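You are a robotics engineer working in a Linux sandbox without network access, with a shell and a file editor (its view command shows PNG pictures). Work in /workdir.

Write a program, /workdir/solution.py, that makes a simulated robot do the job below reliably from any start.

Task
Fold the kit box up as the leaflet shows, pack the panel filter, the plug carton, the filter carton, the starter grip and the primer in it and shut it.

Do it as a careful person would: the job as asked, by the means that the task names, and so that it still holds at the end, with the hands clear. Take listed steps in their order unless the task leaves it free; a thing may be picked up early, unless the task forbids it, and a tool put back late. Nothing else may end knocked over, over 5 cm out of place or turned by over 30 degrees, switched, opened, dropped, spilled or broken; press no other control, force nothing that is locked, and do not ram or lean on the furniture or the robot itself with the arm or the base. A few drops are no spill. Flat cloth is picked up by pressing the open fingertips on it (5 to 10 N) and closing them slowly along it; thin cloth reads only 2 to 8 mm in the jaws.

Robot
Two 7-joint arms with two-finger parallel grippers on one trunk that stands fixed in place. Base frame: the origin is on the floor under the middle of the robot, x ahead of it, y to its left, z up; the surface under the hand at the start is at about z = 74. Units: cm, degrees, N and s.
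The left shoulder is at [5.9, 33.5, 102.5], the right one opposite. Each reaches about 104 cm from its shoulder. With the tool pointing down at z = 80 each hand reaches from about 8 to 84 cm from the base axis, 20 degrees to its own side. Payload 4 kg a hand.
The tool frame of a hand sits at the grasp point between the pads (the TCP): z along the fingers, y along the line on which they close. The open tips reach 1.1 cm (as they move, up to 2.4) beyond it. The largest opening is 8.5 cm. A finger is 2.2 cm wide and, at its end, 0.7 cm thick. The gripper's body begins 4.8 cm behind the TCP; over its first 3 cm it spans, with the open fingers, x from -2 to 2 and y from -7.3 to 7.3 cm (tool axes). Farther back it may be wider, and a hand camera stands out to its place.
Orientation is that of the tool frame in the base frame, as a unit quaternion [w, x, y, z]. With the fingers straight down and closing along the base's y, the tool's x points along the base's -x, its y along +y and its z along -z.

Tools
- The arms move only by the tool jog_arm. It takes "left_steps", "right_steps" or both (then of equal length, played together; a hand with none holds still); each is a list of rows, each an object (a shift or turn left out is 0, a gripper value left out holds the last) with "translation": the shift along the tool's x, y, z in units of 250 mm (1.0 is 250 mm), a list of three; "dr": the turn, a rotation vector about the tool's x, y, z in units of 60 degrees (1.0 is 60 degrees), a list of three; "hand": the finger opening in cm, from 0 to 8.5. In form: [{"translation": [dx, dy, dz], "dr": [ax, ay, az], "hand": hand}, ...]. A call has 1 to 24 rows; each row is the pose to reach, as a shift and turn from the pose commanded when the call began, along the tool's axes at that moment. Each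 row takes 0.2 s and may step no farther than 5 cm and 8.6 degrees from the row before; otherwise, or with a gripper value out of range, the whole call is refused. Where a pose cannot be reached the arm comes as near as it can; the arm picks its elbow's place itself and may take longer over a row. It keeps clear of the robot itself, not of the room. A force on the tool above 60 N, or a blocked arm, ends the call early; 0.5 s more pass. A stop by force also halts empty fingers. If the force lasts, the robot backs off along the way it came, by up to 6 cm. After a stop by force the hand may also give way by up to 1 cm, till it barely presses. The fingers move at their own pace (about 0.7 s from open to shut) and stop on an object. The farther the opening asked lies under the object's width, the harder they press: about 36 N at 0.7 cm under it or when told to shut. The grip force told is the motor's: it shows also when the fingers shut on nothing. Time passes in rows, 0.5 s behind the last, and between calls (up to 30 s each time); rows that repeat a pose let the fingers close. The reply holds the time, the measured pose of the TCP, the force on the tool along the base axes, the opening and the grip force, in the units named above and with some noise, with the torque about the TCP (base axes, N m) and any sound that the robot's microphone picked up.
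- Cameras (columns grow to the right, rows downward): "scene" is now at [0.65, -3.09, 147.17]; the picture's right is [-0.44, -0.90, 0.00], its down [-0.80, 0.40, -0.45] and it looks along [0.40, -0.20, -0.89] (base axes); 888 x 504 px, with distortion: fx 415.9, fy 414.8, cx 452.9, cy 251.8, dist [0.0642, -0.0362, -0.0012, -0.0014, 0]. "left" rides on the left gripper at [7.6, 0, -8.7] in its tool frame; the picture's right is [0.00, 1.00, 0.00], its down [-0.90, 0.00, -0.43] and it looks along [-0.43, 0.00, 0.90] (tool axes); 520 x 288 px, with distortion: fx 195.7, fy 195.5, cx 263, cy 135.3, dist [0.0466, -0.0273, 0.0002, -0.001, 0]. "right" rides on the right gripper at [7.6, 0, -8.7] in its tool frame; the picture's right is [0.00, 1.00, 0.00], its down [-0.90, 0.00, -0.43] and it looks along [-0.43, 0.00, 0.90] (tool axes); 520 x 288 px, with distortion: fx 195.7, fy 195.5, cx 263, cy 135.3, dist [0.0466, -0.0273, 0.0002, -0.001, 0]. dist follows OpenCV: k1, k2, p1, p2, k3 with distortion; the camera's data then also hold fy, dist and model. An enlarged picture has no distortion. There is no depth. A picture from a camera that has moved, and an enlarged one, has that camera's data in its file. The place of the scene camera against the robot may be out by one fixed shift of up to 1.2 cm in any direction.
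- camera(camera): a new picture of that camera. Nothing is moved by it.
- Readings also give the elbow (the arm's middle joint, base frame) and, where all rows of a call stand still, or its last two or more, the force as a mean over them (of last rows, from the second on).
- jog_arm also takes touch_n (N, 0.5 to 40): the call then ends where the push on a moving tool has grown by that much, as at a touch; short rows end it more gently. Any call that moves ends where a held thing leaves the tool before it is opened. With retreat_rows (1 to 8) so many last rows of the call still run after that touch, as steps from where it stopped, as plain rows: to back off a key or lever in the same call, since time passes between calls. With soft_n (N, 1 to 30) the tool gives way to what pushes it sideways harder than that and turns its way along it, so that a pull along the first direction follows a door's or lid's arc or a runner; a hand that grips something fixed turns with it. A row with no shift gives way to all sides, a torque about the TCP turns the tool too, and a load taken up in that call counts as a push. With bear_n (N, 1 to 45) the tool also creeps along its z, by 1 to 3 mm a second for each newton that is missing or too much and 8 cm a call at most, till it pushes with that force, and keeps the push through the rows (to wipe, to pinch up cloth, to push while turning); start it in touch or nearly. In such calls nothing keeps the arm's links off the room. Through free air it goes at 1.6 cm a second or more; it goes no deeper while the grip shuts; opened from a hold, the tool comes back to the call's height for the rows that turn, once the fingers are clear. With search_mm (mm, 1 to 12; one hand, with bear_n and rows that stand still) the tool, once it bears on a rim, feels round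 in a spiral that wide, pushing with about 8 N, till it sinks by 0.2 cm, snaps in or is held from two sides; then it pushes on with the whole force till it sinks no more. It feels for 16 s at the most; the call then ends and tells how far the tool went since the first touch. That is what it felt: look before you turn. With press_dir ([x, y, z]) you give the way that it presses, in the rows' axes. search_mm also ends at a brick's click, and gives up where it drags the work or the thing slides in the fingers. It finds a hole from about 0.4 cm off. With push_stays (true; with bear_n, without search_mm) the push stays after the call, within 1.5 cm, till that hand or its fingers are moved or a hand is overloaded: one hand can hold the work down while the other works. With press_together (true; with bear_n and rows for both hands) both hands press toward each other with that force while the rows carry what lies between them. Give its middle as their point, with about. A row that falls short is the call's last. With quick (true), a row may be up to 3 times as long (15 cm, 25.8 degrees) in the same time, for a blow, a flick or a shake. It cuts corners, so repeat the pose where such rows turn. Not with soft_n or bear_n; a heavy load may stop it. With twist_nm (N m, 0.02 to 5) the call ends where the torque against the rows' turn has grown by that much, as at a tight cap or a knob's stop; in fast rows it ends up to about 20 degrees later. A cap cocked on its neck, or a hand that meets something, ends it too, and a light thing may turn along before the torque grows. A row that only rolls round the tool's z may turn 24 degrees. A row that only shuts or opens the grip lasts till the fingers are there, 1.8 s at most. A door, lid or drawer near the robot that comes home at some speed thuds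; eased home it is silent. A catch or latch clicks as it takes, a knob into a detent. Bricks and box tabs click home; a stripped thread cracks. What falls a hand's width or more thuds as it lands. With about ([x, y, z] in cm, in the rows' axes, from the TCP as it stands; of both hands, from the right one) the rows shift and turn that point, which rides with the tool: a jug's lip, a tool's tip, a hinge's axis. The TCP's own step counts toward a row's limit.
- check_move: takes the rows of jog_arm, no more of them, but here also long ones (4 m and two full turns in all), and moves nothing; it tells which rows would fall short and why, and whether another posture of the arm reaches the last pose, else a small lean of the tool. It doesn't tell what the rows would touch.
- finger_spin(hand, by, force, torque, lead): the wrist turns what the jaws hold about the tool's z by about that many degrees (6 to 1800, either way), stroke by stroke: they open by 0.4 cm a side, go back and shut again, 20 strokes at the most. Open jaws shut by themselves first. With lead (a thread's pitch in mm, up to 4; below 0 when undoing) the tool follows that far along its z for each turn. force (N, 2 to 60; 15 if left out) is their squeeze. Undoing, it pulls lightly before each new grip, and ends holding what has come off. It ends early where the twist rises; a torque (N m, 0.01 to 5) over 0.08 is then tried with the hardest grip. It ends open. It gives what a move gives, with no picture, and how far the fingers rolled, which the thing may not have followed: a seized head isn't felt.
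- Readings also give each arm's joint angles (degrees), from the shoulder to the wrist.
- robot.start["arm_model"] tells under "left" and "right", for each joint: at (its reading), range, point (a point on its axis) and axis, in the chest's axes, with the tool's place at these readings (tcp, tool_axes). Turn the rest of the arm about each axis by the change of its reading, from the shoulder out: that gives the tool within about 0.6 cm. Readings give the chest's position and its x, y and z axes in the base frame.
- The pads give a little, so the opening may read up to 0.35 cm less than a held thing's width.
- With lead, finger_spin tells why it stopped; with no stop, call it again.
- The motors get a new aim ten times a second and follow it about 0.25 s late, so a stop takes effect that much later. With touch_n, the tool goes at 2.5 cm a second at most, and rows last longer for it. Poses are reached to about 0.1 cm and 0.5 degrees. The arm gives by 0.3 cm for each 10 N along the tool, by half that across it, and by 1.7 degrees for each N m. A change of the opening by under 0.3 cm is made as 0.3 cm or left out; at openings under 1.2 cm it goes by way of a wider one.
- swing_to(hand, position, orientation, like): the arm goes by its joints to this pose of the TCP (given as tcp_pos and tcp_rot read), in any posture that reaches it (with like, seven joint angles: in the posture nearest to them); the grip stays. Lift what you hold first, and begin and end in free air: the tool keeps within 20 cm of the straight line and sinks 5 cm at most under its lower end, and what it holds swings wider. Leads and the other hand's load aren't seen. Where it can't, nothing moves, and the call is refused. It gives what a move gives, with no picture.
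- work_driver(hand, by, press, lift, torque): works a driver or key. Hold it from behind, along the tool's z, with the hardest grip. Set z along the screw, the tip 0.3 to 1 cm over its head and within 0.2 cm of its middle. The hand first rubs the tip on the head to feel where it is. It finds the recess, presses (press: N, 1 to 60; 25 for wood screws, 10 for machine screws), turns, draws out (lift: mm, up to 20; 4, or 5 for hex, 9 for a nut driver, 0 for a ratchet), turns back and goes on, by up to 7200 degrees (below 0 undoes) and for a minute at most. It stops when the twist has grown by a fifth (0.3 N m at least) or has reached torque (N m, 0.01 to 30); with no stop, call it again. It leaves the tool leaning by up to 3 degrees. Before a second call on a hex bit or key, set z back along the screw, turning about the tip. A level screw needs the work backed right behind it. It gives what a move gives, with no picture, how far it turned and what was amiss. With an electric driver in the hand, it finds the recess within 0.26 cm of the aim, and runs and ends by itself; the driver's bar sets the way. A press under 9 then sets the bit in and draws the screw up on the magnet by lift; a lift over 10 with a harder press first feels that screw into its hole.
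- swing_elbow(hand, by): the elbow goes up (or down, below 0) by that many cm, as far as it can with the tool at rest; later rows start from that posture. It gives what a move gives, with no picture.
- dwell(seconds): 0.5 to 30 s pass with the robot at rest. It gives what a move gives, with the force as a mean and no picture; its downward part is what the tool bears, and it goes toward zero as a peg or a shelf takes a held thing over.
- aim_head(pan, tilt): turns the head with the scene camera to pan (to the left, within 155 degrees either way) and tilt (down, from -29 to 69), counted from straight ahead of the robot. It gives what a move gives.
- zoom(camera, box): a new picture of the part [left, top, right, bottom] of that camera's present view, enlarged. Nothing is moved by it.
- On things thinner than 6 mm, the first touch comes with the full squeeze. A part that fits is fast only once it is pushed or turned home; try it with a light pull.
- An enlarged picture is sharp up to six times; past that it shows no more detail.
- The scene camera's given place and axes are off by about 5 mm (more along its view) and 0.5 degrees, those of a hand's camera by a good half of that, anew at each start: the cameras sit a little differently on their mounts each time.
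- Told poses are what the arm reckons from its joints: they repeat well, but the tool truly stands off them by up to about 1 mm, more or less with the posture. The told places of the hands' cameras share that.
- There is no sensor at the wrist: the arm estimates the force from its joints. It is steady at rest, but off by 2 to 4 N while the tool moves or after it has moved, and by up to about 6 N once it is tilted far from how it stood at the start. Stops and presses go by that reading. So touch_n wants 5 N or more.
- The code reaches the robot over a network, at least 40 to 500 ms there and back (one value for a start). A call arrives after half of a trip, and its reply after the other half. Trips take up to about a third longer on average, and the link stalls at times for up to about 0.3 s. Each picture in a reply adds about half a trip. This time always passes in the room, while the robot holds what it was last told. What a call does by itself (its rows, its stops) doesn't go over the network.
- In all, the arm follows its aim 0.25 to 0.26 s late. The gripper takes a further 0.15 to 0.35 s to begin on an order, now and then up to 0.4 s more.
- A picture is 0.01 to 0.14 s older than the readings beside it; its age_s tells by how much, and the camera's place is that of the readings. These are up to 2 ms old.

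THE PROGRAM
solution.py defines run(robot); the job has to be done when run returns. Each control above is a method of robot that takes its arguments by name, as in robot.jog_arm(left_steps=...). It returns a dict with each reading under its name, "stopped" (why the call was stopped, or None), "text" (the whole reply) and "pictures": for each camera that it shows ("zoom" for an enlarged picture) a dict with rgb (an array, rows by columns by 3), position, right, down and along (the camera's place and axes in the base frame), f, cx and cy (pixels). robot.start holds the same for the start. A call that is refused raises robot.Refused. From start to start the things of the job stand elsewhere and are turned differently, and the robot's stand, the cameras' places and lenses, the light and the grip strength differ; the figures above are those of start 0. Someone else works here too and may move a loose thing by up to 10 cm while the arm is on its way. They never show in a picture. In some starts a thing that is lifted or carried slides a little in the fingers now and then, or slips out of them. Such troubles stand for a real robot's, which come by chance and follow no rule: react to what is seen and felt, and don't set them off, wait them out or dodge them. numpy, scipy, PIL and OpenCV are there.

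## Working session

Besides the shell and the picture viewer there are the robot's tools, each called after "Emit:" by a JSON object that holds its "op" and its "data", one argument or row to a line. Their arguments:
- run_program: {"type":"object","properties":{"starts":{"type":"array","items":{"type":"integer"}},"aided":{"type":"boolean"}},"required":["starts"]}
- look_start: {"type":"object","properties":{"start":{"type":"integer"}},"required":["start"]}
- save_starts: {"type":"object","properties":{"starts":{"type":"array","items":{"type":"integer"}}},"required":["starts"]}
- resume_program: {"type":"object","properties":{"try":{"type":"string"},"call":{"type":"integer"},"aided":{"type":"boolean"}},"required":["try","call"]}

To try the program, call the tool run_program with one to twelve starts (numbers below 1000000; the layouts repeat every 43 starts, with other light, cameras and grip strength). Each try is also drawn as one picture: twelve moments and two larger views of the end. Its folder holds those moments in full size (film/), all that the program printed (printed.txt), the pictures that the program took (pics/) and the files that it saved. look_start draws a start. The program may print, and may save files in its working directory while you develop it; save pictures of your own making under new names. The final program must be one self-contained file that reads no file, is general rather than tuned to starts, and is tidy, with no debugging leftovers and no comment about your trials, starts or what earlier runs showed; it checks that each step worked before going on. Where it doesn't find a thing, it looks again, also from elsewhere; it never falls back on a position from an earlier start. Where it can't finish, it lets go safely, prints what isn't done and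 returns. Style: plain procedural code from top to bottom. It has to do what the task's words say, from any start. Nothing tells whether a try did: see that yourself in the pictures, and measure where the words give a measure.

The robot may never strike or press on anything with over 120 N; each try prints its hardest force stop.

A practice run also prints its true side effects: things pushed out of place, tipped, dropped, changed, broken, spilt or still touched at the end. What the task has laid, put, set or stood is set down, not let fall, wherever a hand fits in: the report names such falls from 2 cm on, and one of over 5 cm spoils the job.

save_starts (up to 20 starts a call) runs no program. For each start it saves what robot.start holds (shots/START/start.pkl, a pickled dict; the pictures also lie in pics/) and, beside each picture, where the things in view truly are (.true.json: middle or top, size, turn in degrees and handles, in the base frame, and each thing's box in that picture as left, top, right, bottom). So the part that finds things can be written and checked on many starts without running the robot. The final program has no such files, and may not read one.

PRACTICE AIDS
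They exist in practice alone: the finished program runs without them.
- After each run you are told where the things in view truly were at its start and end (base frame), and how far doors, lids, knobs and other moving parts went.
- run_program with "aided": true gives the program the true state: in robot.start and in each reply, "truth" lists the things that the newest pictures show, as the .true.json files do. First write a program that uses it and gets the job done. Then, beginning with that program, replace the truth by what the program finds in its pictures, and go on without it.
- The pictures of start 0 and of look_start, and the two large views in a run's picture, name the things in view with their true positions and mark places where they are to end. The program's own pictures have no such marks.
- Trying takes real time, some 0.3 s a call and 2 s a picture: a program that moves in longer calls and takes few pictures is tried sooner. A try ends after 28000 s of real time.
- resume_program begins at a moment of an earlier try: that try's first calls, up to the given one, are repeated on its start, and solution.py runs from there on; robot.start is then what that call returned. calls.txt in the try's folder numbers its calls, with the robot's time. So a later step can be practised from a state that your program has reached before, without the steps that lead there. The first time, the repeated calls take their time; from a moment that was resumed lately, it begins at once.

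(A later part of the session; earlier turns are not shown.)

```bash
cd /workdir; wc -l dev/f*.py; cat dev/f3_parts.py
```

```text
  191 dev/f1_head.py
  274 dev/f2_vis.py
  189 dev/f3_parts.py
  207 dev/f4_move.py
  281 dev/f5_pack.py
  588 dev/f6_job.py
 1730 total


# ---------------------------------------------------------------- finding the parts and the leaflet

def in_box(place):
    """A place on the table, told in the box frame."""
    return np.append(carry(np.linalg.inv(on_table(known['box'])), [*place[:2], TABLE])[:2], place[2] - known['box'][2])


def slot_of(name):
    x, y, direction = SLOTS[name]
    return np.append(carry(on_table(known['box']), [x, y, 0])[:2], known['box'][2] + direction)


def floor_under(place):
    """How far above the table a thing rests at this place: on the table, on the box's floor or on a packed part."""
    for name in known['packed']:
        spot = carry(np.linalg.inv(on_table(slot_of(name))), [*place[:2], TABLE])
        if place is not known['parts'][name] and (np.abs(spot[:2]) < np.array(PARTS[name][:2]) / 2).all():
            return CARD + PARTS[name][2]
    x, y, _ = in_box(place)
    return CARD if abs(x) < 9.5 and abs(y) < 7 else 0.0


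def ray_hits(picture, pixels, z):
    """Where the rays through these pixels meet the level plane z."""
    lens = np.array([[picture['f'], 0, picture['cx']], [0, picture.get('fy', picture['f']), picture['cy']], [0, 0, 1]])
    dist = np.array(picture['dist'] if picture.get('dist') is not None else np.zeros(5), float)
    flat = cv2.undistortPoints(np.asarray(pixels, float).reshape(-1, 1, 2), lens, dist)[:, 0]
    rays = at_height(flat, 1) @ picture['axes'].T
    return picture['eye'] + rays * (z - picture['eye'][2]) / np.minimum(rays[:, 2:], -0.05)


def block(x0, x1, y0, y1, z0, z1, bevel=0.0):
    corners = np.array([(x, y, z) for x in (x0, x1) for y in (y0, y1) for z in (z0, z1)])
    inward = bevel * np.sign(corners.mean(0) - corners)
    return np.vstack([corners + inward * keep for keep in 1 - np.eye(3)])


def part_pieces(name):
    """The coloured shape of a part, as convex pieces about the middle of its foot."""
    length, width, height = PARTS[name]
    if name == 'primer':
        return [np.array([(r * cos(a), r * sin(a), z) for a in range(0, 360, 20)
                          for r, z in ((1.15, 0.3), (1.15, 1.05), (1.0, 1.6), (0.6, 2.02), (0, 2.15))])]
    if name == 'starter grip':
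        return [block(-3.4, 3.4, -0.2, 1.6, 0, height, 0.3), block(-0.75, 0.75, -1.6, 0, 0.1, height - 0.1, 0.3)]
    return [block(-length / 2, length / 2, -width / 2, width / 2, 0, height)]


def close_to(mask, size):
    """The pixels on and round the solid patches of a mask."""
    solid = cv2.morphologyEx(mask.astype(np.uint8), cv2.MORPH_OPEN, np.ones((3, 3)))
    return cv2.dilate(solid, np.ones((size, size))) > 0


def part_masks(picture, name):
    """Where the picture has a part's colour, judged more and less strictly."""
    warmth, green, light = picture['warmth'], picture['green'], picture['light']
    red = (warmth > 0.5) & (green < -0.27 * warmth) & (green < -0.2)
    orange = [(warmth > least) & (green < -0.03) & ~close_to(red, 7) for least in (0.62, 0.45, 0.3)]
    if name == 'primer':
        return [red]
    if name == 'plug carton':
        return [(warmth < -least) & (green < 0.2) for least in (0.4, 0.22)]
    if name == 'filter carton':
        return [(green > least) & (warmth < 0.3) for least in (0.3, 0.17)]
    if name == 'starter grip':
        in_filter = binary_fill_holes(cv2.dilate(orange[0].astype(np.uint8), np.ones((3, 3))))
        return [(np.abs(warmth) < tint) & (np.abs(green) < 0.15) & (light < most) & ~in_filter
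                for tint, most in ((0.25, -0.2), (0.25, -0.35), (0.25, -0.5), (0.6, -0.6))]
    return orange


def fit_part(picture, name, contour, z):
    """The place that gives a convex part this outline in the picture, and how well the two overlap."""
    corners = part_pieces(name)[0]
    directions = np.array([(cos(a), sin(a)) for a in range(0, 360, 10)]).T
    extents = (contour @ directions).max(0)

    def seen(place):
        return project(picture, carry(on_table(place), corners) + [0, 0, z])

    def errors(values):
        return np.append((seen(values) @ directions).max(0) + values[3] - extents, values[3])

    spots = ray_hits(picture, contour, TABLE + z + PARTS[name][2] / 2)[:, :2]
    fits = [least_squares(errors, [*spots.mean(0), yaw, 0], x_scale=[1, 1, 10, 1], max_nfev=15)
            for yaw in ((0,) if name == 'primer' else (0, 45, 90, 135))]
    place = min(fits, key=lambda fit: fit.cost).x[:3]
    blob, model = (cv2.fillPoly(np.zeros(picture['light'].shape, np.uint8), [cv2.convexHull(outline)], 1)
                   for outline in (contour, np.round(seen(place)).astype(np.int32)))
    return place, (blob & model).sum() / (blob | model).sum()


def fit_grip(picture, spot, z):
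    """The place near a spot at which the starter grip's outline lies best on sharp steps to dark grey, and how well.

    Shadows can be as dark as the grip, but their edges are soft. After a fall it may stand with its stem up.
    """
    step, half, level = 0.12, 42, TABLE + z + 0.9
    xs, ys = (v + step * np.arange(-half - 25, half + 26) for v in spot)
    dark = top_view(picture, np.any(part_masks(picture, 'starter grip'), 0) & ~picture['hidden'], xs, ys, level)
    shade = top_view(picture, picture['light'] + 2 * (z > 0) * picture['warmth'], xs, ys, level)
    slopes = np.dstack(np.gradient(shade, step))
    slopes /= np.hypot(np.linalg.norm(slopes, axis=2, keepdims=True), 0.4)

    def best_at(pieces, yaw):
        figure = np.zeros((2 * half + 1, 2 * half + 1), np.float32)
        for piece in pieces:
            corners = shadow_of(picture, carry(on_table([*spot, yaw]), piece + [0, 0, z]), level)
            cv2.fillPoly(figure, [cv2.convexHull(np.round(8 * ((corners - spot) / step + half))[:, ::-1].astype(np.int32))], 1, shift=3)
        edges = np.dstack(np.gradient(-cv2.GaussianBlur(figure, (0, 0), 0.8)))
        scores = (cv2.matchTemplate(slopes, edges, cv2.TM_CCORR) / np.linalg.norm(edges, axis=2).sum()
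                  * cv2.matchTemplate(dark, figure, cv2.TM_CCORR) / figure.sum())
        i, j = np.unravel_index(scores.argmax(), scores.shape)
        return np.array([xs[i + half], ys[j + half], yaw]), scores[i, j]

    postures = [(part_pieces('starter grip'), 360)]
    if 'starter grip' in known['lost']:
        postures.append(([block(-3.4, 3.4, -0.9, 0.9, 0, 1.8, 0.3), block(-0.75, 0.75, -0.8, 0.8, 1, 3.2, 0.3)], 180))
    return max((best_at(pieces, yaw) for pieces, turn in postures for yaw in range(0, turn, 4)), key=lambda fit: fit[1])


def outlines(picture, name):
    """The outlines of the patches that have a part's colour and are in full view."""
    blind = cv2.dilate(picture['hidden'].astype(np.uint8), np.ones((3, 3)), borderValue=1)
    for mask in part_masks(picture, name):
        mask = (mask & ~picture['hidden']).astype(np.uint8)
        if name in ('starter grip', 'primer'):
            mask = cv2.morphologyEx(mask, cv2.MORPH_OPEN, np.ones((3, 3)))
        mask = cv2.morphologyEx(mask, cv2.MORPH_CLOSE, np.ones((5, 5)))
        for contour in cv2.findContours(mask, cv2.RETR_LIST, cv2.CHAIN_APPROX_NONE)[0]:
            if len(contour) >= 16 and blind[contour[:, 0, 1], contour[:, 0, 0]].mean() < 0.05:
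                yield contour[:, 0]


def find_part(picture, name):
    """The place (x, y, yaw) of a part that lies in full view on the table or in the box, or None.

    A poorer match will do where the part was last seen, and round the spot where it got lost.
    """
    length, width, height = PARTS[name]
    fits, patches = [], {}
    for contour in outlines(picture, name):
        spots = ray_hits(picture, contour, TABLE + height / 2)[:, :2]
        area = cv2.contourArea(cv2.convexHull(spots.astype(np.float32)))
        x, y = spots.mean(0)
        if 0.3 < area / (length * width) < 3.5 and known['edge'] - 1 < x < 95 and abs(y) < 60:
            if name == 'starter grip':
                patches[round(x / 2), round(y / 2)] = (x, y)
            else:
                fits.append(fit_part(picture, name, contour, floor_under([x, y, 0])))
    fits += [fit_grip(picture, spot, floor_under([*spot, 0])) for spot in patches.values()]
    likely = [(known[kind][name][:2], radius) for kind, radius in (('parts', 2), ('lost', 15)) if name in known[kind]]
    fits = [(place, match + 0.15 * any(np.linalg.norm(place[:2] - spot) < radius for spot, radius in likely))
            for place, match in fits]
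    return max(fits + [(None, 0.72)], key=lambda fit: fit[1])[0]


def find_leaflet(picture):
    """Points on the standing leaflet, raised from the line on which its white face meets the table."""
    xs, ys = np.arange(30, 110, 0.5), np.arange(-65, 65, 0.5)
    white = (picture['light'] > 0.25) & (np.abs(picture['warmth']) < 0.25) & ~picture['hidden']
    mask = (top_view(picture, white, xs, ys, TABLE) > 0.5).astype(np.uint8)
    mask = binary_fill_holes(cv2.morphologyEx(mask, cv2.MORPH_CLOSE, np.ones((7, 7)))).astype(np.uint8)
    mask = cv2.morphologyEx(mask, cv2.MORPH_OPEN, np.ones((3, 3)))
    points = [np.array([[200.0, 0, TABLE]])]
    for contour in cv2.findContours(mask, cv2.RETR_EXTERNAL, cv2.CHAIN_APPROX_NONE)[0]:
        hull = cv2.approxPolyDP(cv2.convexHull(contour), 2, True)[:, 0]
        if cv2.contourArea(hull) < 600:
            continue
        corners = np.column_stack([xs[hull[:, 1]], ys[hull[:, 0]]])
        for a, b in zip(corners, np.roll(corners, -1, 0)):
            inward = unit((b - a)[::-1] * [1, -1])
            inward *= np.sign(inward @ (corners.mean(0) - a))
            if inward[0] > 0.7 and np.linalg.norm(b - a) > 10:
                points += [at_height(np.linspace(a, b, 25) + depth * inward, TABLE + min(29, 4.3 * depth, 2.3 * (20 - depth)))
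                           for depth in np.r_[0:7:0.4, 7:20:0.8]]
    return np.vstack(points)


def find_table_edge(picture):
    """How far ahead the table begins: the farthest step up in brightness in front of the work."""
    xs = np.arange(15, 42, 0.25)
    table = np.where(picture['card'] > 0.3, 0, picture['light'])
    light = np.median(top_view(picture, table, xs, np.arange(-35.0, 35), TABLE), 1)
    steps = np.flatnonzero(light[3:] - light[:-3] > 0.25)
    return xs[steps.max() + 1] if len(steps) else xs[0]
```

```bash
cd /workdir; cat dev/f1_head.py; cat tmp/t10.py; ls runs/075_start50 | head -80
```

```text
"""Fold the kit box, pack the five parts in it and shut it.

Lengths are in cm, angles in degrees and forces in N. The box frame has its origin on the table
under the middle of the box's floor, X to the right, Y towards the lid and Z up.
"""
import re
from functools import partial

import cv2
import numpy as np
from scipy.ndimage import binary_fill_holes, map_coordinates, maximum_filter1d
from scipy.optimize import least_squares
from scipy.spatial import cKDTree
from scipy.spatial.distance import cdist
from scipy.spatial.transform import Rotation

TABLE = 74.0
CARD = 0.3
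SIDE = {'left': -1, 'right': 1}
OTHER = {'left': 'right', 'right': 'left'}
USUAL_JOINTS = [-65, 25, -40, 100, 15, 60, 65]


def mirrored(half):
    return half + [(-x, y) for x, y in half[::-1]]


# Panel: (parent, a point on its crease, the crease's direction, its outline in the flat blank).
PANELS = {
    'floor': (None, (0, 0), (1, 0), mirrored([(9.65, -7.17), (9.65, 7.15)])),
    'front wall': ('floor', (0, -7.17), (-1, 0), mirrored([(9.75, -7.17), (9.75, -12.09)])),
    'wall top': ('front wall', (0, -12.09), (-1, 0), mirrored([(9.35, -12.09), (9.35, -12.73)])),
    'inner wall': ('wall top', (0, -12.73), (-1, 0), mirrored(
        [(3.5, -17.45), (3.7, -17.8), (6.8, -17.8), (7.0, -17.45), (9.05, -17.45), (9.35, -12.73)])),
    'back wall': ('floor', (0, 7.15), (1, 0), mirrored([(9.62, 7.15), (9.62, 12.05)])),
    'lid': ('back wall', (0, 12.05), (1, 0), mirrored([(9.18, 12.05), (9.18, 25.31)])),
    'flap': ('lid', (0, 25.31), (1, 0), mirrored([(8.65, 25.31), (7.55, 29.45)])),
}
RIGHT_PANELS = {
    'side': ('floor', (9.65, 0), (0, -1), [(9.65, -6.82), (14.55, -6.82), (14.55, 6.82), (9.65, 6.82)]),
    'front ear': ('side', (0, -6.82), (-1, 0),
                  [(9.95, -6.82), (14.35, -6.82), (14.35, -10.75), (13.35, -12.75), (9.95, -12.75)]),
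    'back ear': ('side', (0, 6.82), (1, 0),
                 [(9.95, 6.82), (14.35, 6.82), (14.35, 10.45), (13.35, 12.45), (9.95, 12.45)]),
    'wing': ('lid', (9.18, 0), (0, -1), [(9.18, 12.65), (10.2, 12.8), (11.3, 13.7), (12.4, 15.2),
                                         (13.3, 17.1), (13.3, 23.1), (9.18, 24.7)]),
}
PANELS.update({
    f'{hand} {name}': (f'{hand} side' if parent == 'side' else parent, (s * px, py), (ax, s * ay),
                       [(s * x, y) for x, y in outline])
    for hand, s in SIDE.items()
    for name, (parent, (px, py), (ax, ay), outline) in RIGHT_PANELS.items()})

# Part: its length, width and height as it lies.
PARTS = {'plug carton': (8.0, 2.2, 2.2), 'starter grip': (6.8, 3.2, 1.8), 'panel filter': (7.0, 4.8, 2.0),
         'filter carton': (6.2, 3.0, 2.2), 'primer': (2.8, 2.8, 2.2)}

# Part: where it goes in the box (X, Y, direction of its length), in the order of packing.
SLOTS = {'plug carton': (-4.0, 3.6, 0), 'starter grip': (4.2, 3.15, 0), 'panel filter': (-4.6, -1.6, 90),
         'filter carton': (5.3, -2.0, 90), 'primer': (0.8, -1.7, 0)}

# What each stage of the work needs round the box; all but 'front' also count mirrored.
#   spots:  rectangles (X, X, Y, Y) on the table that the fingers need free
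#   wrists: the places that the wrists of the leading and of the helping hand must reach
#   balls:  room (X, Y, Z, radius) that the hands take up, to be kept off the leaflet
#   front:  (Y, least distance from the table's edge, least distance ahead of the robot)
STAGES = {
    'first side': {'spots': [(14, 16.3, -1.2, 1.2)],
                   'wrists': ([(12, 0, 34.5)], [(20, 0, 29)]),
                   'balls': [(0, 0, 10, 10)],
                   'front': (-17.8, 0, 0)},
    'walls': {'spots': [(14, 16.5, -1.2, 1.2), (0, 1.2, -19.4, -17)],
              'wrists': ([(9, 13, 34.5), (0, -26.2, 32)], [(9, 13, 34.5)]),
              'balls': [(17, 9, 14, 12), (24, 0, 30, 13)],
              'front': (-17.8, 0, 34)},
    'lid': {'spots': [(13, 15.3, 18.8, 21.2), (0, 2.7, 29, 31.4), (0, 12, -10, 7)],
            'wrists': ([(14.5, 20, 38), (1.5, 30.5, 38)], [(14.5, 20, 38)]),
            'balls': [(13, 22, 12, 12), (20, 20, 30, 8), (24, -6, 26, 12)],
            'front': (-7.3, -2, 33)},
    'shutting': {'spots': [(0, 12, -10, 7), (0, 11, 7, 25)],
                 'wrists': ([(14, 26.5, 47)], [(28.6, -17, 28)]),
                 'balls': [(8, 26, 28, 12), (24, -8, 24, 13)],
                 'front': (-7.3, 4, 36)},
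}

# What is known so far: the robot's last readings, the commanded poses, the cameras' mount errors,
# the table's colour in each camera, the box's pose and folds, and the places of the other things.
known = {}


# ---------------------------------------------------------------- geometry

def unit(v):
    v = np.asarray(v, float)
    return v / np.linalg.norm(v, axis=-1, keepdims=True)


def between(start, goal, t):
    return np.asarray(start) + t * (np.asarray(goal) - start)


def cos(a):
    return np.cos(np.radians(a))


def sin(a):
    return np.sin(np.radians(a))


def rot(axis, angle):
    return Rotation.from_rotvec(unit(axis) * angle, degrees=True).as_matrix()


def frame(position, axes=np.eye(3)):
    pose = np.eye(4)
    pose[:3, :3], pose[:3, 3] = axes, position
    return pose


def raised(pose, by):
    return frame(pose[:3, 3] + [0, 0, by], pose[:3, :3])


def carry(pose, points):
    return np.asarray(points, float) @ pose[:3, :3].T + pose[:3, 3]


def on_table(place):
    """The frame of a place (x, y, yaw) on the table."""
    return frame([place[0], place[1], TABLE], rot([0, 0, 1], place[2]))


def crease(name, angle):
    _, point, direction, _ = PANELS[name]
    point, turn = np.array([*point, CARD / 2]), rot([*direction, 0], angle)
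    return frame(point - turn @ point, turn)


def panel_frames(place, folds):
    """Where each panel of the flat blank goes; with 'tipped' the tray is raised instead of the lid."""
    frames = {None: on_table(place)}
    if folds.get('tipped'):
        frames[None] = frames[None] @ crease('back wall', -folds['back wall'])
    for name, (parent, *_) in PANELS.items():
        frames[name] = frames[parent] @ crease(name, folds[name]) if folds.get(name) else frames[parent]
    return frames


def around(outline, step):
    """Points along a closed outline, and the outline's direction at each."""
    corners = np.array(outline, float)
    points, directions = [], []
    for a, b in zip(corners, np.roll(corners, -1, 0)):
        count = max(1, round(np.linalg.norm(b - a) / step))
        points += [a + (b - a) * (i + 0.5) / count for i in range(count)]
        directions += [unit(b - a)] * count
    return np.array(points), np.array(directions)


def at_height(points, z):
    return np.column_stack([points, np.full(len(points), z)])


RIMS = {name: around(panel[3], 0.6) for name, panel in PANELS.items()}


def balls_along(a, b, radius):
    centres = np.linspace(a, b, 2 + int(2 * np.linalg.norm(np.subtract(a, b)) / radius))
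    return at_height(centres, radius)


def reach(width):
    """How far the fingertips stand beyond the TCP at this opening."""
    return np.sqrt(5.715 ** 2 - (width / 2 - 0.5) ** 2) - 3.315


def finger_balls(width):
    """Balls (x, y, z, radius; tool frame) that stand for the fingers and their links."""
    h, end = width / 2, reach(width)
    chains = [((h + 0.65, end - 0.6), (h + 0.65, end - 4.2), 0.5, 0.65),
              ((h + 0.8, end - 4.5), (h + 2.5, end - 5.2), 1.1, 0.7), ((h + 2.3, end - 5.3), (4.9, -6.8), 0.5, 1.2)]
    return np.vstack([balls_along((p * x, q * a[0], a[1]), (p * x, q * b[0], b[1]), radius)
                      for a, b, x, radius in chains for p in (-1, 1) for q in (-1, 1)])


HAND_BALLS = np.vstack([balls_along((0, -2, -7), (0, 2, -7), 2.3), balls_along((0, 0, -11.5), (0, 0, -31), 4.6),
                        balls_along((7.8, 0, -10.2), (5, 0, -13), 2.5), balls_along((5, -2.5, -16), (5, 2.5, -16), 2.7)])


def shoulder(hand):
    return np.array([5.9, -33.5 * SIDE[hand], 102.5])
exec(open('/workdir/dev/off.py').read())
name=sys.argv[1]; ims=[]
for f in sys.argv[2:]:
    v=loadv(f); p=v['pic']; im=p['rgb'][...,::-1].copy()
    length,width,height=PARTS[name]
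    for c in outlines(p,name):
        spots=ray_hits(p,c,TABLE+height/2)[:,:2]; area=cv2.contourArea(cv2.convexHull(spots.astype(np.float32))); x,y=spots.mean(0)
        if 0.3<area/(length*width)<3.5:
            r=fit_part(p,name,c,floor_under([x,y,0])); print(f[-20:],r[0].round(1),round(r[1],2),round(area/(length*width),2)); cv2.polylines(im,[c],True,(0,0,255),1)
    print('true',v['truth'].get(name,{}).get('centre'))
    ims.append(cv2.resize(im,None,fx=900/im.shape[1],fy=900/im.shape[1]))
cv2.imwrite('/workdir/tmp/o.png',np.hstack([i[:498] for i in ims]))
calls.txt
film
film.png
joints.txt
log.txt
pics
printed.txt
solution.py
states.pkl
v306_1_fit.pkl
v308_2_parts.pkl
v315_3_fit.pkl
v320_4_fit.pkl
v322_5_parts.pkl
v324_6_parts.pkl
v331_7_fit.pkl
v337_8_parts.pkl
v339_9_fit.pkl
v341_10_parts.pkl
v348_11_fit.pkl
v354_12_parts.pkl
v356_13_fit.pkl
v358_14_parts.pkl
v365_15_fit.pkl
v371_16_parts.pkl
v373_17_fit.pkl
v375_18_parts.pkl
v382_19_fit.pkl
v387_20_fit.pkl
v389_21_parts.pkl
v391_22_parts.pkl
v398_23_fit.pkl
v404_24_parts.pkl
v406_25_fit.pkl
v408_26_parts.pkl
v415_27_fit.pkl
v422_28_fit.pkl
v424_29_parts.pkl
v426_30_parts.pkl
v428_31_parts.pkl
v433_32_parts.pkl
v436_33_parts.pkl
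v439_34_parts.pkl
v442_35_parts.pkl
v446_36_fit.pkl
v448_37_parts.pkl
v450_38_parts.pkl
v452_39_parts.pkl
v456_40_parts.pkl
v459_41_parts.pkl
v462_42_parts.pkl
v465_43_parts.pkl
v469_44_fit.pkl
v471_45_parts.pkl
v473_46_parts.pkl
v475_47_parts.pkl
v479_48_parts.pkl
v482_49_parts.pkl
v485_50_parts.pkl
v488_51_parts.pkl
v492_52_fit.pkl
v494_53_parts.pkl
v496_54_parts.pkl
v498_55_parts.pkl
v502_56_parts.pkl
v505_57_parts.pkl
v508_58_parts.pkl
v511_59_parts.pkl
```

```bash
cd /workdir; cat dev/f5_pack.py; cat dev/c5.py
```

```text
# ---------------------------------------------------------------- handling the parts

def look_for_parts(names):
    """Find these parts with the scene camera, turning the head and then asking the hands' cameras if need be."""
    stow(*SIDE)
    missing = list(names)
    for pan in (0, 30, -30):
        if pan:
            note(known['robot'].aim_head(pan=known['pan'] + pan, tilt=60))
        picture = look('scene')
        for name in list(missing):
            place = find_part(picture, name)
            if place is not None:
                known['parts'][name] = place
                missing.remove(name)
        if not missing:
            break
    if pan:
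        note(known['robot'].aim_head(pan=known['pan'], tilt=55))
        look('scene')
    for hand, x, y in ((hand, x, y) for hand in SIDE for x, y in ((known['box'][0], known['box'][1] - 7 * SIDE[hand]),
                                                                   (52, -22 * SIDE[hand]))):
        if missing:
            travel(hand, frame([x, y, TABLE + 22], headed(hand, 270)), 8.5, height=22)
            missing = [name for name in missing if name not in spot_parts(hand, missing)]
            stow(hand)
    if missing:
        known['lost'].update({name: known['parts'].get(name, known['box']) for name in missing})
        raise RuntimeError('not found: ' + ', '.join(missing))


def spot_parts(hand, names):
    """Note the places of those of the parts that this hand's camera shows whole. Gives their names."""
    picture = look(hand)
    places = {name: find_part(picture, name) for name in names}
    seen = {name: place for name, place in places.items() if place is not None}
    known['parts'].update(seen)
    return list(seen)


def part_points(name, place=None):
    """Points on the top and on the sides of a part."""
    place = known['parts'][name] if place is None else place
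    length, width, height = PARTS[name]
    outline = around(mirrored([(length / 2, -width / 2), (length / 2, width / 2)]), 0.4)[0]
    if name == 'primer':
        outline = 1.3 * unit(outline)
    points = np.vstack([at_height(outline * size, z) for size, z in ((1, 1), (1, height), (0.5, height))])
    return carry(on_table(place), points + [0, 0, floor_under(place)])


def obstacles(but):
    return cKDTree(np.vstack([box_points(), known['leaflet']]
                             + [part_points(name) for name in known['parts'] if name != but]))


def wrist_strain(hand, wrist):
    """By how much a place of the wrist lies too far from the shoulder, too near it or too far across the chest."""
    distance = np.linalg.norm(wrist - shoulder(hand))
    across = SIDE[hand] * wrist[1] - max(0.0, wrist[0] - 26)
    return max(0.0, distance - 71.7, 26.5 - distance, across / 2)


def strain(hand, pose):
    """By how much a pose lies outside what the arm reaches with ease."""
    wrist = carry(pose, [0, 0, -31])
    x, y, _ = wrist - shoulder(hand)
    last_joint = 183 - SIDE[hand] * np.degrees(np.arctan2(y, x)) - heading(hand, pose[:3, :3])
    return max(wrist_strain(hand, wrist), (abs(last_joint) - 145) / 5)


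def plan_grasp(name, lengthwise=False):
    """The best way to take a part from above: (hand, pose, its width there, opening), or None if it is hemmed in."""
    place = known['parts'][name]
    things = obstacles(name)
    turns = range(0, 360, 30 if name == 'primer' else 90 if lengthwise else 180)
    shifts = (0,) if name in ('primer', 'starter grip') else (0, 1, -1, 2, -2)
    choices = []
    for turn, shift, pitch, slack in ((t, s, p, k) for t in turns for s in shifts for p in (0, 15, -15) for k in (1.8, 0.8)):
        width = 2.3 if name == 'primer' else PARTS[name][turn % 180 == 0]
        height = floor_under(place) + (0.55 if name == 'primer' else 0.7) + 1.1 * abs(sin(pitch))
        axes = rot([0, 0, 1], turn) @ lean(pitch, 0, (1, 0, 0))
        pose = tip([shift * (turn % 180 == 0), 0, height], axes, width, place)
        wide = min(8.5, width + slack)
        room = np.array([clearance(things, raised(pose, up), gap) - spare
                         for up, gap, spare in ((0, width, 0), (0, wide, 0), (3, wide, 0.3), (7, wide, 0.3))])
        for hand in SIDE:
            side = heading(hand, pose[:3, :3])
            if room.min() > 0.25 * known['bumps'].count(name) - 0.05 and side < 300:
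                cost = (2 * np.maximum(0, 0.6 - room).sum() + 0.4 * abs(shift) + abs(pitch) / 12 + (slack < 1) + 0.2 * width
                        + max(0, abs(side - 135) - 90) / 50 + 0.02 * SIDE[hand] * place[1]
                        + 2 * max(strain(hand, pose), strain(hand, raised(pose, 8))))
                choices.append((cost, hand, pose, width, wide))
    return min(choices, key=lambda choice: choice[0])[1:] if choices else None


def in_hand(hand, name, held):
    """Whether the hand's camera shows the part between the fingers."""
    picture = look(hand)
    shape = np.vstack([carry(measured(hand) @ held, piece) for piece in part_pieces(name)])
    mask = np.zeros(picture['light'].shape, np.uint8)
    cv2.fillPoly(mask, [cv2.convexHull(np.round(project(picture, shape)).astype(np.int32))], 1)
    return part_masks(picture, name)[0][mask > 0].mean() > 0.12 and squeeze(hand) > 2


def way_out(name):
    """The shift along the table, or along the box's floor, that gives a part the most room."""
    place, things = known['parts'][name], obstacles(name).data
    rims, outline = cKDTree(things[np.abs(things[:, 2] - TABLE - 3) < 2.4, :2]), part_points(name)[:, :2]

    def room(shift):
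        gaps = [np.minimum(rims.query(outline + t * shift[:2])[0], 2.5) for t in (0.3, 0.6, 1)]
        return sum(gap.min() + 0.3 * gap.mean() for gap in gaps) - 0.1 * np.linalg.norm(shift)

    shifts = [far * np.array([cos(a), sin(a), 0]) for far in (1.5, 3, 4.5, 6) for a in range(0, 360, 15)]
    return max((shift for shift in shifts if (floor_under(place + shift) > 0) == (floor_under(place) > 0)
                and place[0] + shift[0] > min(place[0], known['edge'] + 6)), key=room)


def steady_tray(hand):
    """Keep the tray from sliding: closed fingers, leaning well aside, press on the front wall's top."""
    s = SIDE[hand]

    def at(z):
        return tip([6.5 * s, -7, z], lean(-45 * s, 24, (s, 0, 0)))

    travel(hand, at(10), 0)
    locate_box()
    move(hand, [at(10), at(6.8)], hold=1)
    move(hand, [at(4.9)], step=0.5, hold=2)


def drag(name):
    """Press closed fingers on a part that is hemmed in, and draw it to where it has more room."""
    place, shift, things = known['parts'][name], way_out(name), obstacles(name)
    top = carry(on_table(place), [0, 0.7 * (name == 'starter grip'), floor_under(place) + PARTS[name][2]])
    hand, pose = min(((hand, frame(top + [0, 0, reach(0)], headed(hand, side))) for hand in SIDE for side in range(105, 256, 15)),
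                     key=lambda way: strain(*way) - 0.1 * SIDE[way[0]] * in_box(place)[0] - min(1, clearance(things, way[1], 0)))
    stow(OTHER[hand])
    if floor_under(place):
        stow(hand)
        steady_tray(OTHER[hand])
    travel(hand, raised(pose, 5), 0, hold=3)
    idle = force(hand)[2]
    if move(hand, [raised(pose, TABLE + 1.2 - top[2])], step=0.4, hold=1, touch_n=6):
        start = known['aims'][hand]
        move(hand, [start] * 4 + [frame(start[:3, 3] + shift, start[:3, :3])], step=0.4, hold=2, bear_n=float(max(idle + 6, 3)))
        known['aims'][hand] = measured(hand)
        known['parts'][name] = place + shift
    move(hand, [raised(known['aims'][hand], 6), (raised(known['aims'][hand], 10), 8.5)], step=1.5, hold=3)
    seen = spot_parts(hand, [name])
    stow(*SIDE)
    locate_box()
    if not seen:
        look_for_parts([name])


def pick(name, lengthwise=False):
    """Take a part and lift it a little. Gives the hand and the part's frame in the tool's."""
    hovering = None
    for _ in range(7):
        plan = plan_grasp(name, lengthwise)
        if plan is None:
            (set_aside if plan_grasp(name, lengthwise=True) else drag)(name)
            hovering = None
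            continue
        hand, pose, width, wide = plan
        above = raised(pose, 8)
        if hovering == hand and np.linalg.norm(known['aims'][hand][:3, 3] - above[:3, 3]) < 2.5:
            break
        if hovering == OTHER[hand] or np.linalg.norm(known['aims'][OTHER[hand]][:2, 3] - pose[:2, 3]) < 30:
            stow(OTHER[hand])
        travel(hand, above, 8.5, hold=1)
        hovering = hand
        if name not in spot_parts(hand, [other for other in PARTS if other not in known['packed']]):
            look_for_parts([name])
            hovering = None
    else:
        raise RuntimeError('the fingers do not get round the ' + name)
    travel(hand, above, wide, hold=2)
    move(hand, [raised(pose, 4.8)])
    if move(hand, [pose], step=0.5, hold=1, touch_n=9):
        known['bumps'].append(name)
        raise RuntimeError('the fingers meet something beside the ' + name)
    for under in np.arange(0.25, min(width - 1, 3), 0.3):
        grip(hand, width - under, hold=2)
        if squeeze(hand) >= 5:
            break
    if opening(hand) > width + 0.5:
        raise RuntimeError('more than the %s is between the fingers' % name)
    place = known['parts'].pop(name)
    yaw = np.degrees(np.arctan2(pose[1, 0], pose[0, 0]))
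    held = np.linalg.inv(pose) @ raised(on_table([*place[:2], yaw if name == 'primer' else place[2]]), floor_under(place))
    known['carried'] = (hand, name, held)
    move(hand, [raised(pose, 2.9)], step=1, hold=1)
    if not in_hand(hand, name, held):
        raise RuntimeError('the %s is not in the hand' % name)
    return hand, held


def carry_to(hand, name, held, pose):
    """Carry a part to above this pose: low over the table, round the raised lid and just over the walls."""
    box = on_table(known['box'])
    start = known['aims'][hand]
    x, y, _ = carry(np.linalg.inv(box), start[:3, 3])
    side = np.sign(x) * max(abs(x), 20)
    path = [frame(carry(box, [side, back, 0]), start[:3, :3]) for back in (y, 5)] if y > 8 and floor_under(pose[:3, 3]) else []
    known['aims'][hand] = path[-1] if path else start
    path = [start] + path + flight(hand, pose, 0)[:-1]
    known['aims'][hand] = start
    over = -(start[:3, :3] @ held[:3, 3])[2]
    for i, stop in enumerate(path):
        outside = np.maximum(np.abs(in_box(stop[:3, 3])[:2]) - [9.8, 7.3], 0)
        walls = 6.1 if known['folds'].get('left side') else 2.9
        path[i] = frame([*stop[:2, 3], TABLE + over + np.interp(np.linalg.norm(outside), [7, 11], [walls, 2.9])], stop[:3, :3])
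    if move(hand, path, hold=1) or squeeze(hand) < 2:
        raise RuntimeError('the %s slipped out of the hand' % name)


def put(hand, name, held, place):
    """Set the held part down at a place (or half a turn round) and take the hand up off it."""
    poses = [raised(on_table(place + [0, 0, turn]), floor_under(place)) @ np.linalg.inv(held) for turn in (0, 180)]
    things = obstacles(name)
    pose = min(poses, key=lambda pose: abs(heading(hand, pose[:3, :3]) - 150) / 100 + strain(hand, pose)
               - 3 * min(0.2, clearance(things, pose, opening(hand) + 0.5)))
    carry_to(hand, name, held, pose)
    move(hand, [raised(pose, 3)], step=1.5, hold=1)
    move(hand, [raised(pose, -0.1)], step=0.4, hold=1, touch_n=7)
    if squeeze(hand) < 2:
        raise RuntimeError('the %s slipped out of the hand' % name)
    if floor_under(place) and measured(hand)[2, 3] > pose[2, 3] + 1.4:
        raise RuntimeError('the %s rests on something' % name)
    grip(hand, min(8.5, opening(hand) + 0.7), hold=2)
    known['carried'] = None
    known['parts'][name] = place
    move(hand, [raised(pose, 3), raised(pose, 7), (raised(pose, 11), 8.5)], step=1.5, hold=3)


def free_place(name, near, taken):
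    """The nearest place on the bare table that leaves room round a part."""
    things = cKDTree(np.vstack([taken, box_points()[:, :2], known['leaflet'][:, :2]]
                               + [part_points(other)[:, :2] for other in known['parts'] if other != name]))
    places = np.array([(x, y) for x in np.arange(max(known['edge'] + 8, 34), 66, 2) for y in np.arange(-44, 45, 2)])
    costs = np.linalg.norm(places - near[:2], axis=1) + 10 * np.maximum(0, 9 - things.query(places)[0])
    costs += [100 * (floor_under([*place, 0]) > 0) for place in places]
    return np.append(places[costs.argmin()], near[2])


def set_aside(name, taken=np.zeros((0, 2))):
    place = free_place(name, known['parts'][name], taken)
    hand, held = pick(name, lengthwise=True)
    put(hand, name, held, place)
    spot_parts(hand, [name])
    stow(hand)


def well_packed(name):
    """Whether a part lies near its slot and clear of where the wings and the flap go in.

    One that has fallen may lie on its side, and is then seen less exactly.
    """
    x, y, _ = carry(np.linalg.inv(on_table(known['box'])), part_points(name)).T
    off = np.linalg.norm(known['parts'][name][:2] - slot_of(name)[:2])
    return max(off - 1.2, np.abs(x).max() - 8.4, -5.5 - y.min(), y.max() - 5.7) < 0.6 * (name in known['lost'])


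def pack(name):
    locate_box()
    if name not in known['parts']:
        look_for_parts([name])
    hand, held = pick(name)
    locate_box()
    put(hand, name, held, slot_of(name))
    if name not in spot_parts(hand, [name]):
        del known['parts'][name]
    park(hand)
    if name not in known['parts'] or not well_packed(name):
        raise RuntimeError('the %s does not lie in its place' % name)
    known['packed'].append(name)

DROPS = DROPS_HERE
def custom():
    real = put
    def dropping(hand, name, held, place):
        if DROPS.get(name) and floor_under(place):
            x, y, d = DROPS[name].pop(0)
            place = np.append(carry(on_table(known['box']), [x, y, 0])[:2], known['box'][2] + d)
            poses = [on_table(place + [0, 0, turn]) @ np.linalg.inv(held) for turn in (0, 180)]
            pose = min(poses, key=lambda pose: abs(heading(hand, pose[:3, :3]) - 150))
            carry_to(hand, name, held, pose); grip(hand, min(8.5, opening(hand) + 1.5), hold=3)
            look(hand); t = DBG['fresh'].get(name)
            dlog('PRINT dropped', name, t and (r1(in_box([*t['centre'][:2], t['yaw']])), t['centre'][2], t['tilt']))
            raise RuntimeError('dropped for the test')
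        return real(hand, name, held, place)
    globals()['put'] = dropping
    def logged(i, what, step):
        def s():
            dlog('=== STEP', i, what); step()
        return what, s
    work_through([logged(i, *s) for i, s in enumerate(STEPS)][RESUME['step']:STOP])
```

```bash
cd /workdir; python3 tmp/t10.py primer runs/075_start50/v424_29_parts.pkl runs/075_start50/v433_32_parts.pkl; tail -30 runs/075_start50/printed.txt | cut -c1-300
```

```text
true [41.8, 12.7, 75.4]
true [41.8, 12.7, 75.4]
316 Trouble on the way to pack the plug carton: the plug carton slipped out of the hand.
383 Trouble on the way to pack the filter carton: the filter carton slipped out of the hand.
418 Trouble on the way to pack the primer: dropped for the test.
443 Trouble on the way to pack the primer: not found: primer.
466 Trouble on the way to pack the primer: not found: primer.
489 Trouble on the way to pack the primer: not found: primer.
512 Trouble on the way to pack the primer: not found: primer.
514 Not done: pack the primer; shut the lid.
514 end t=953
```

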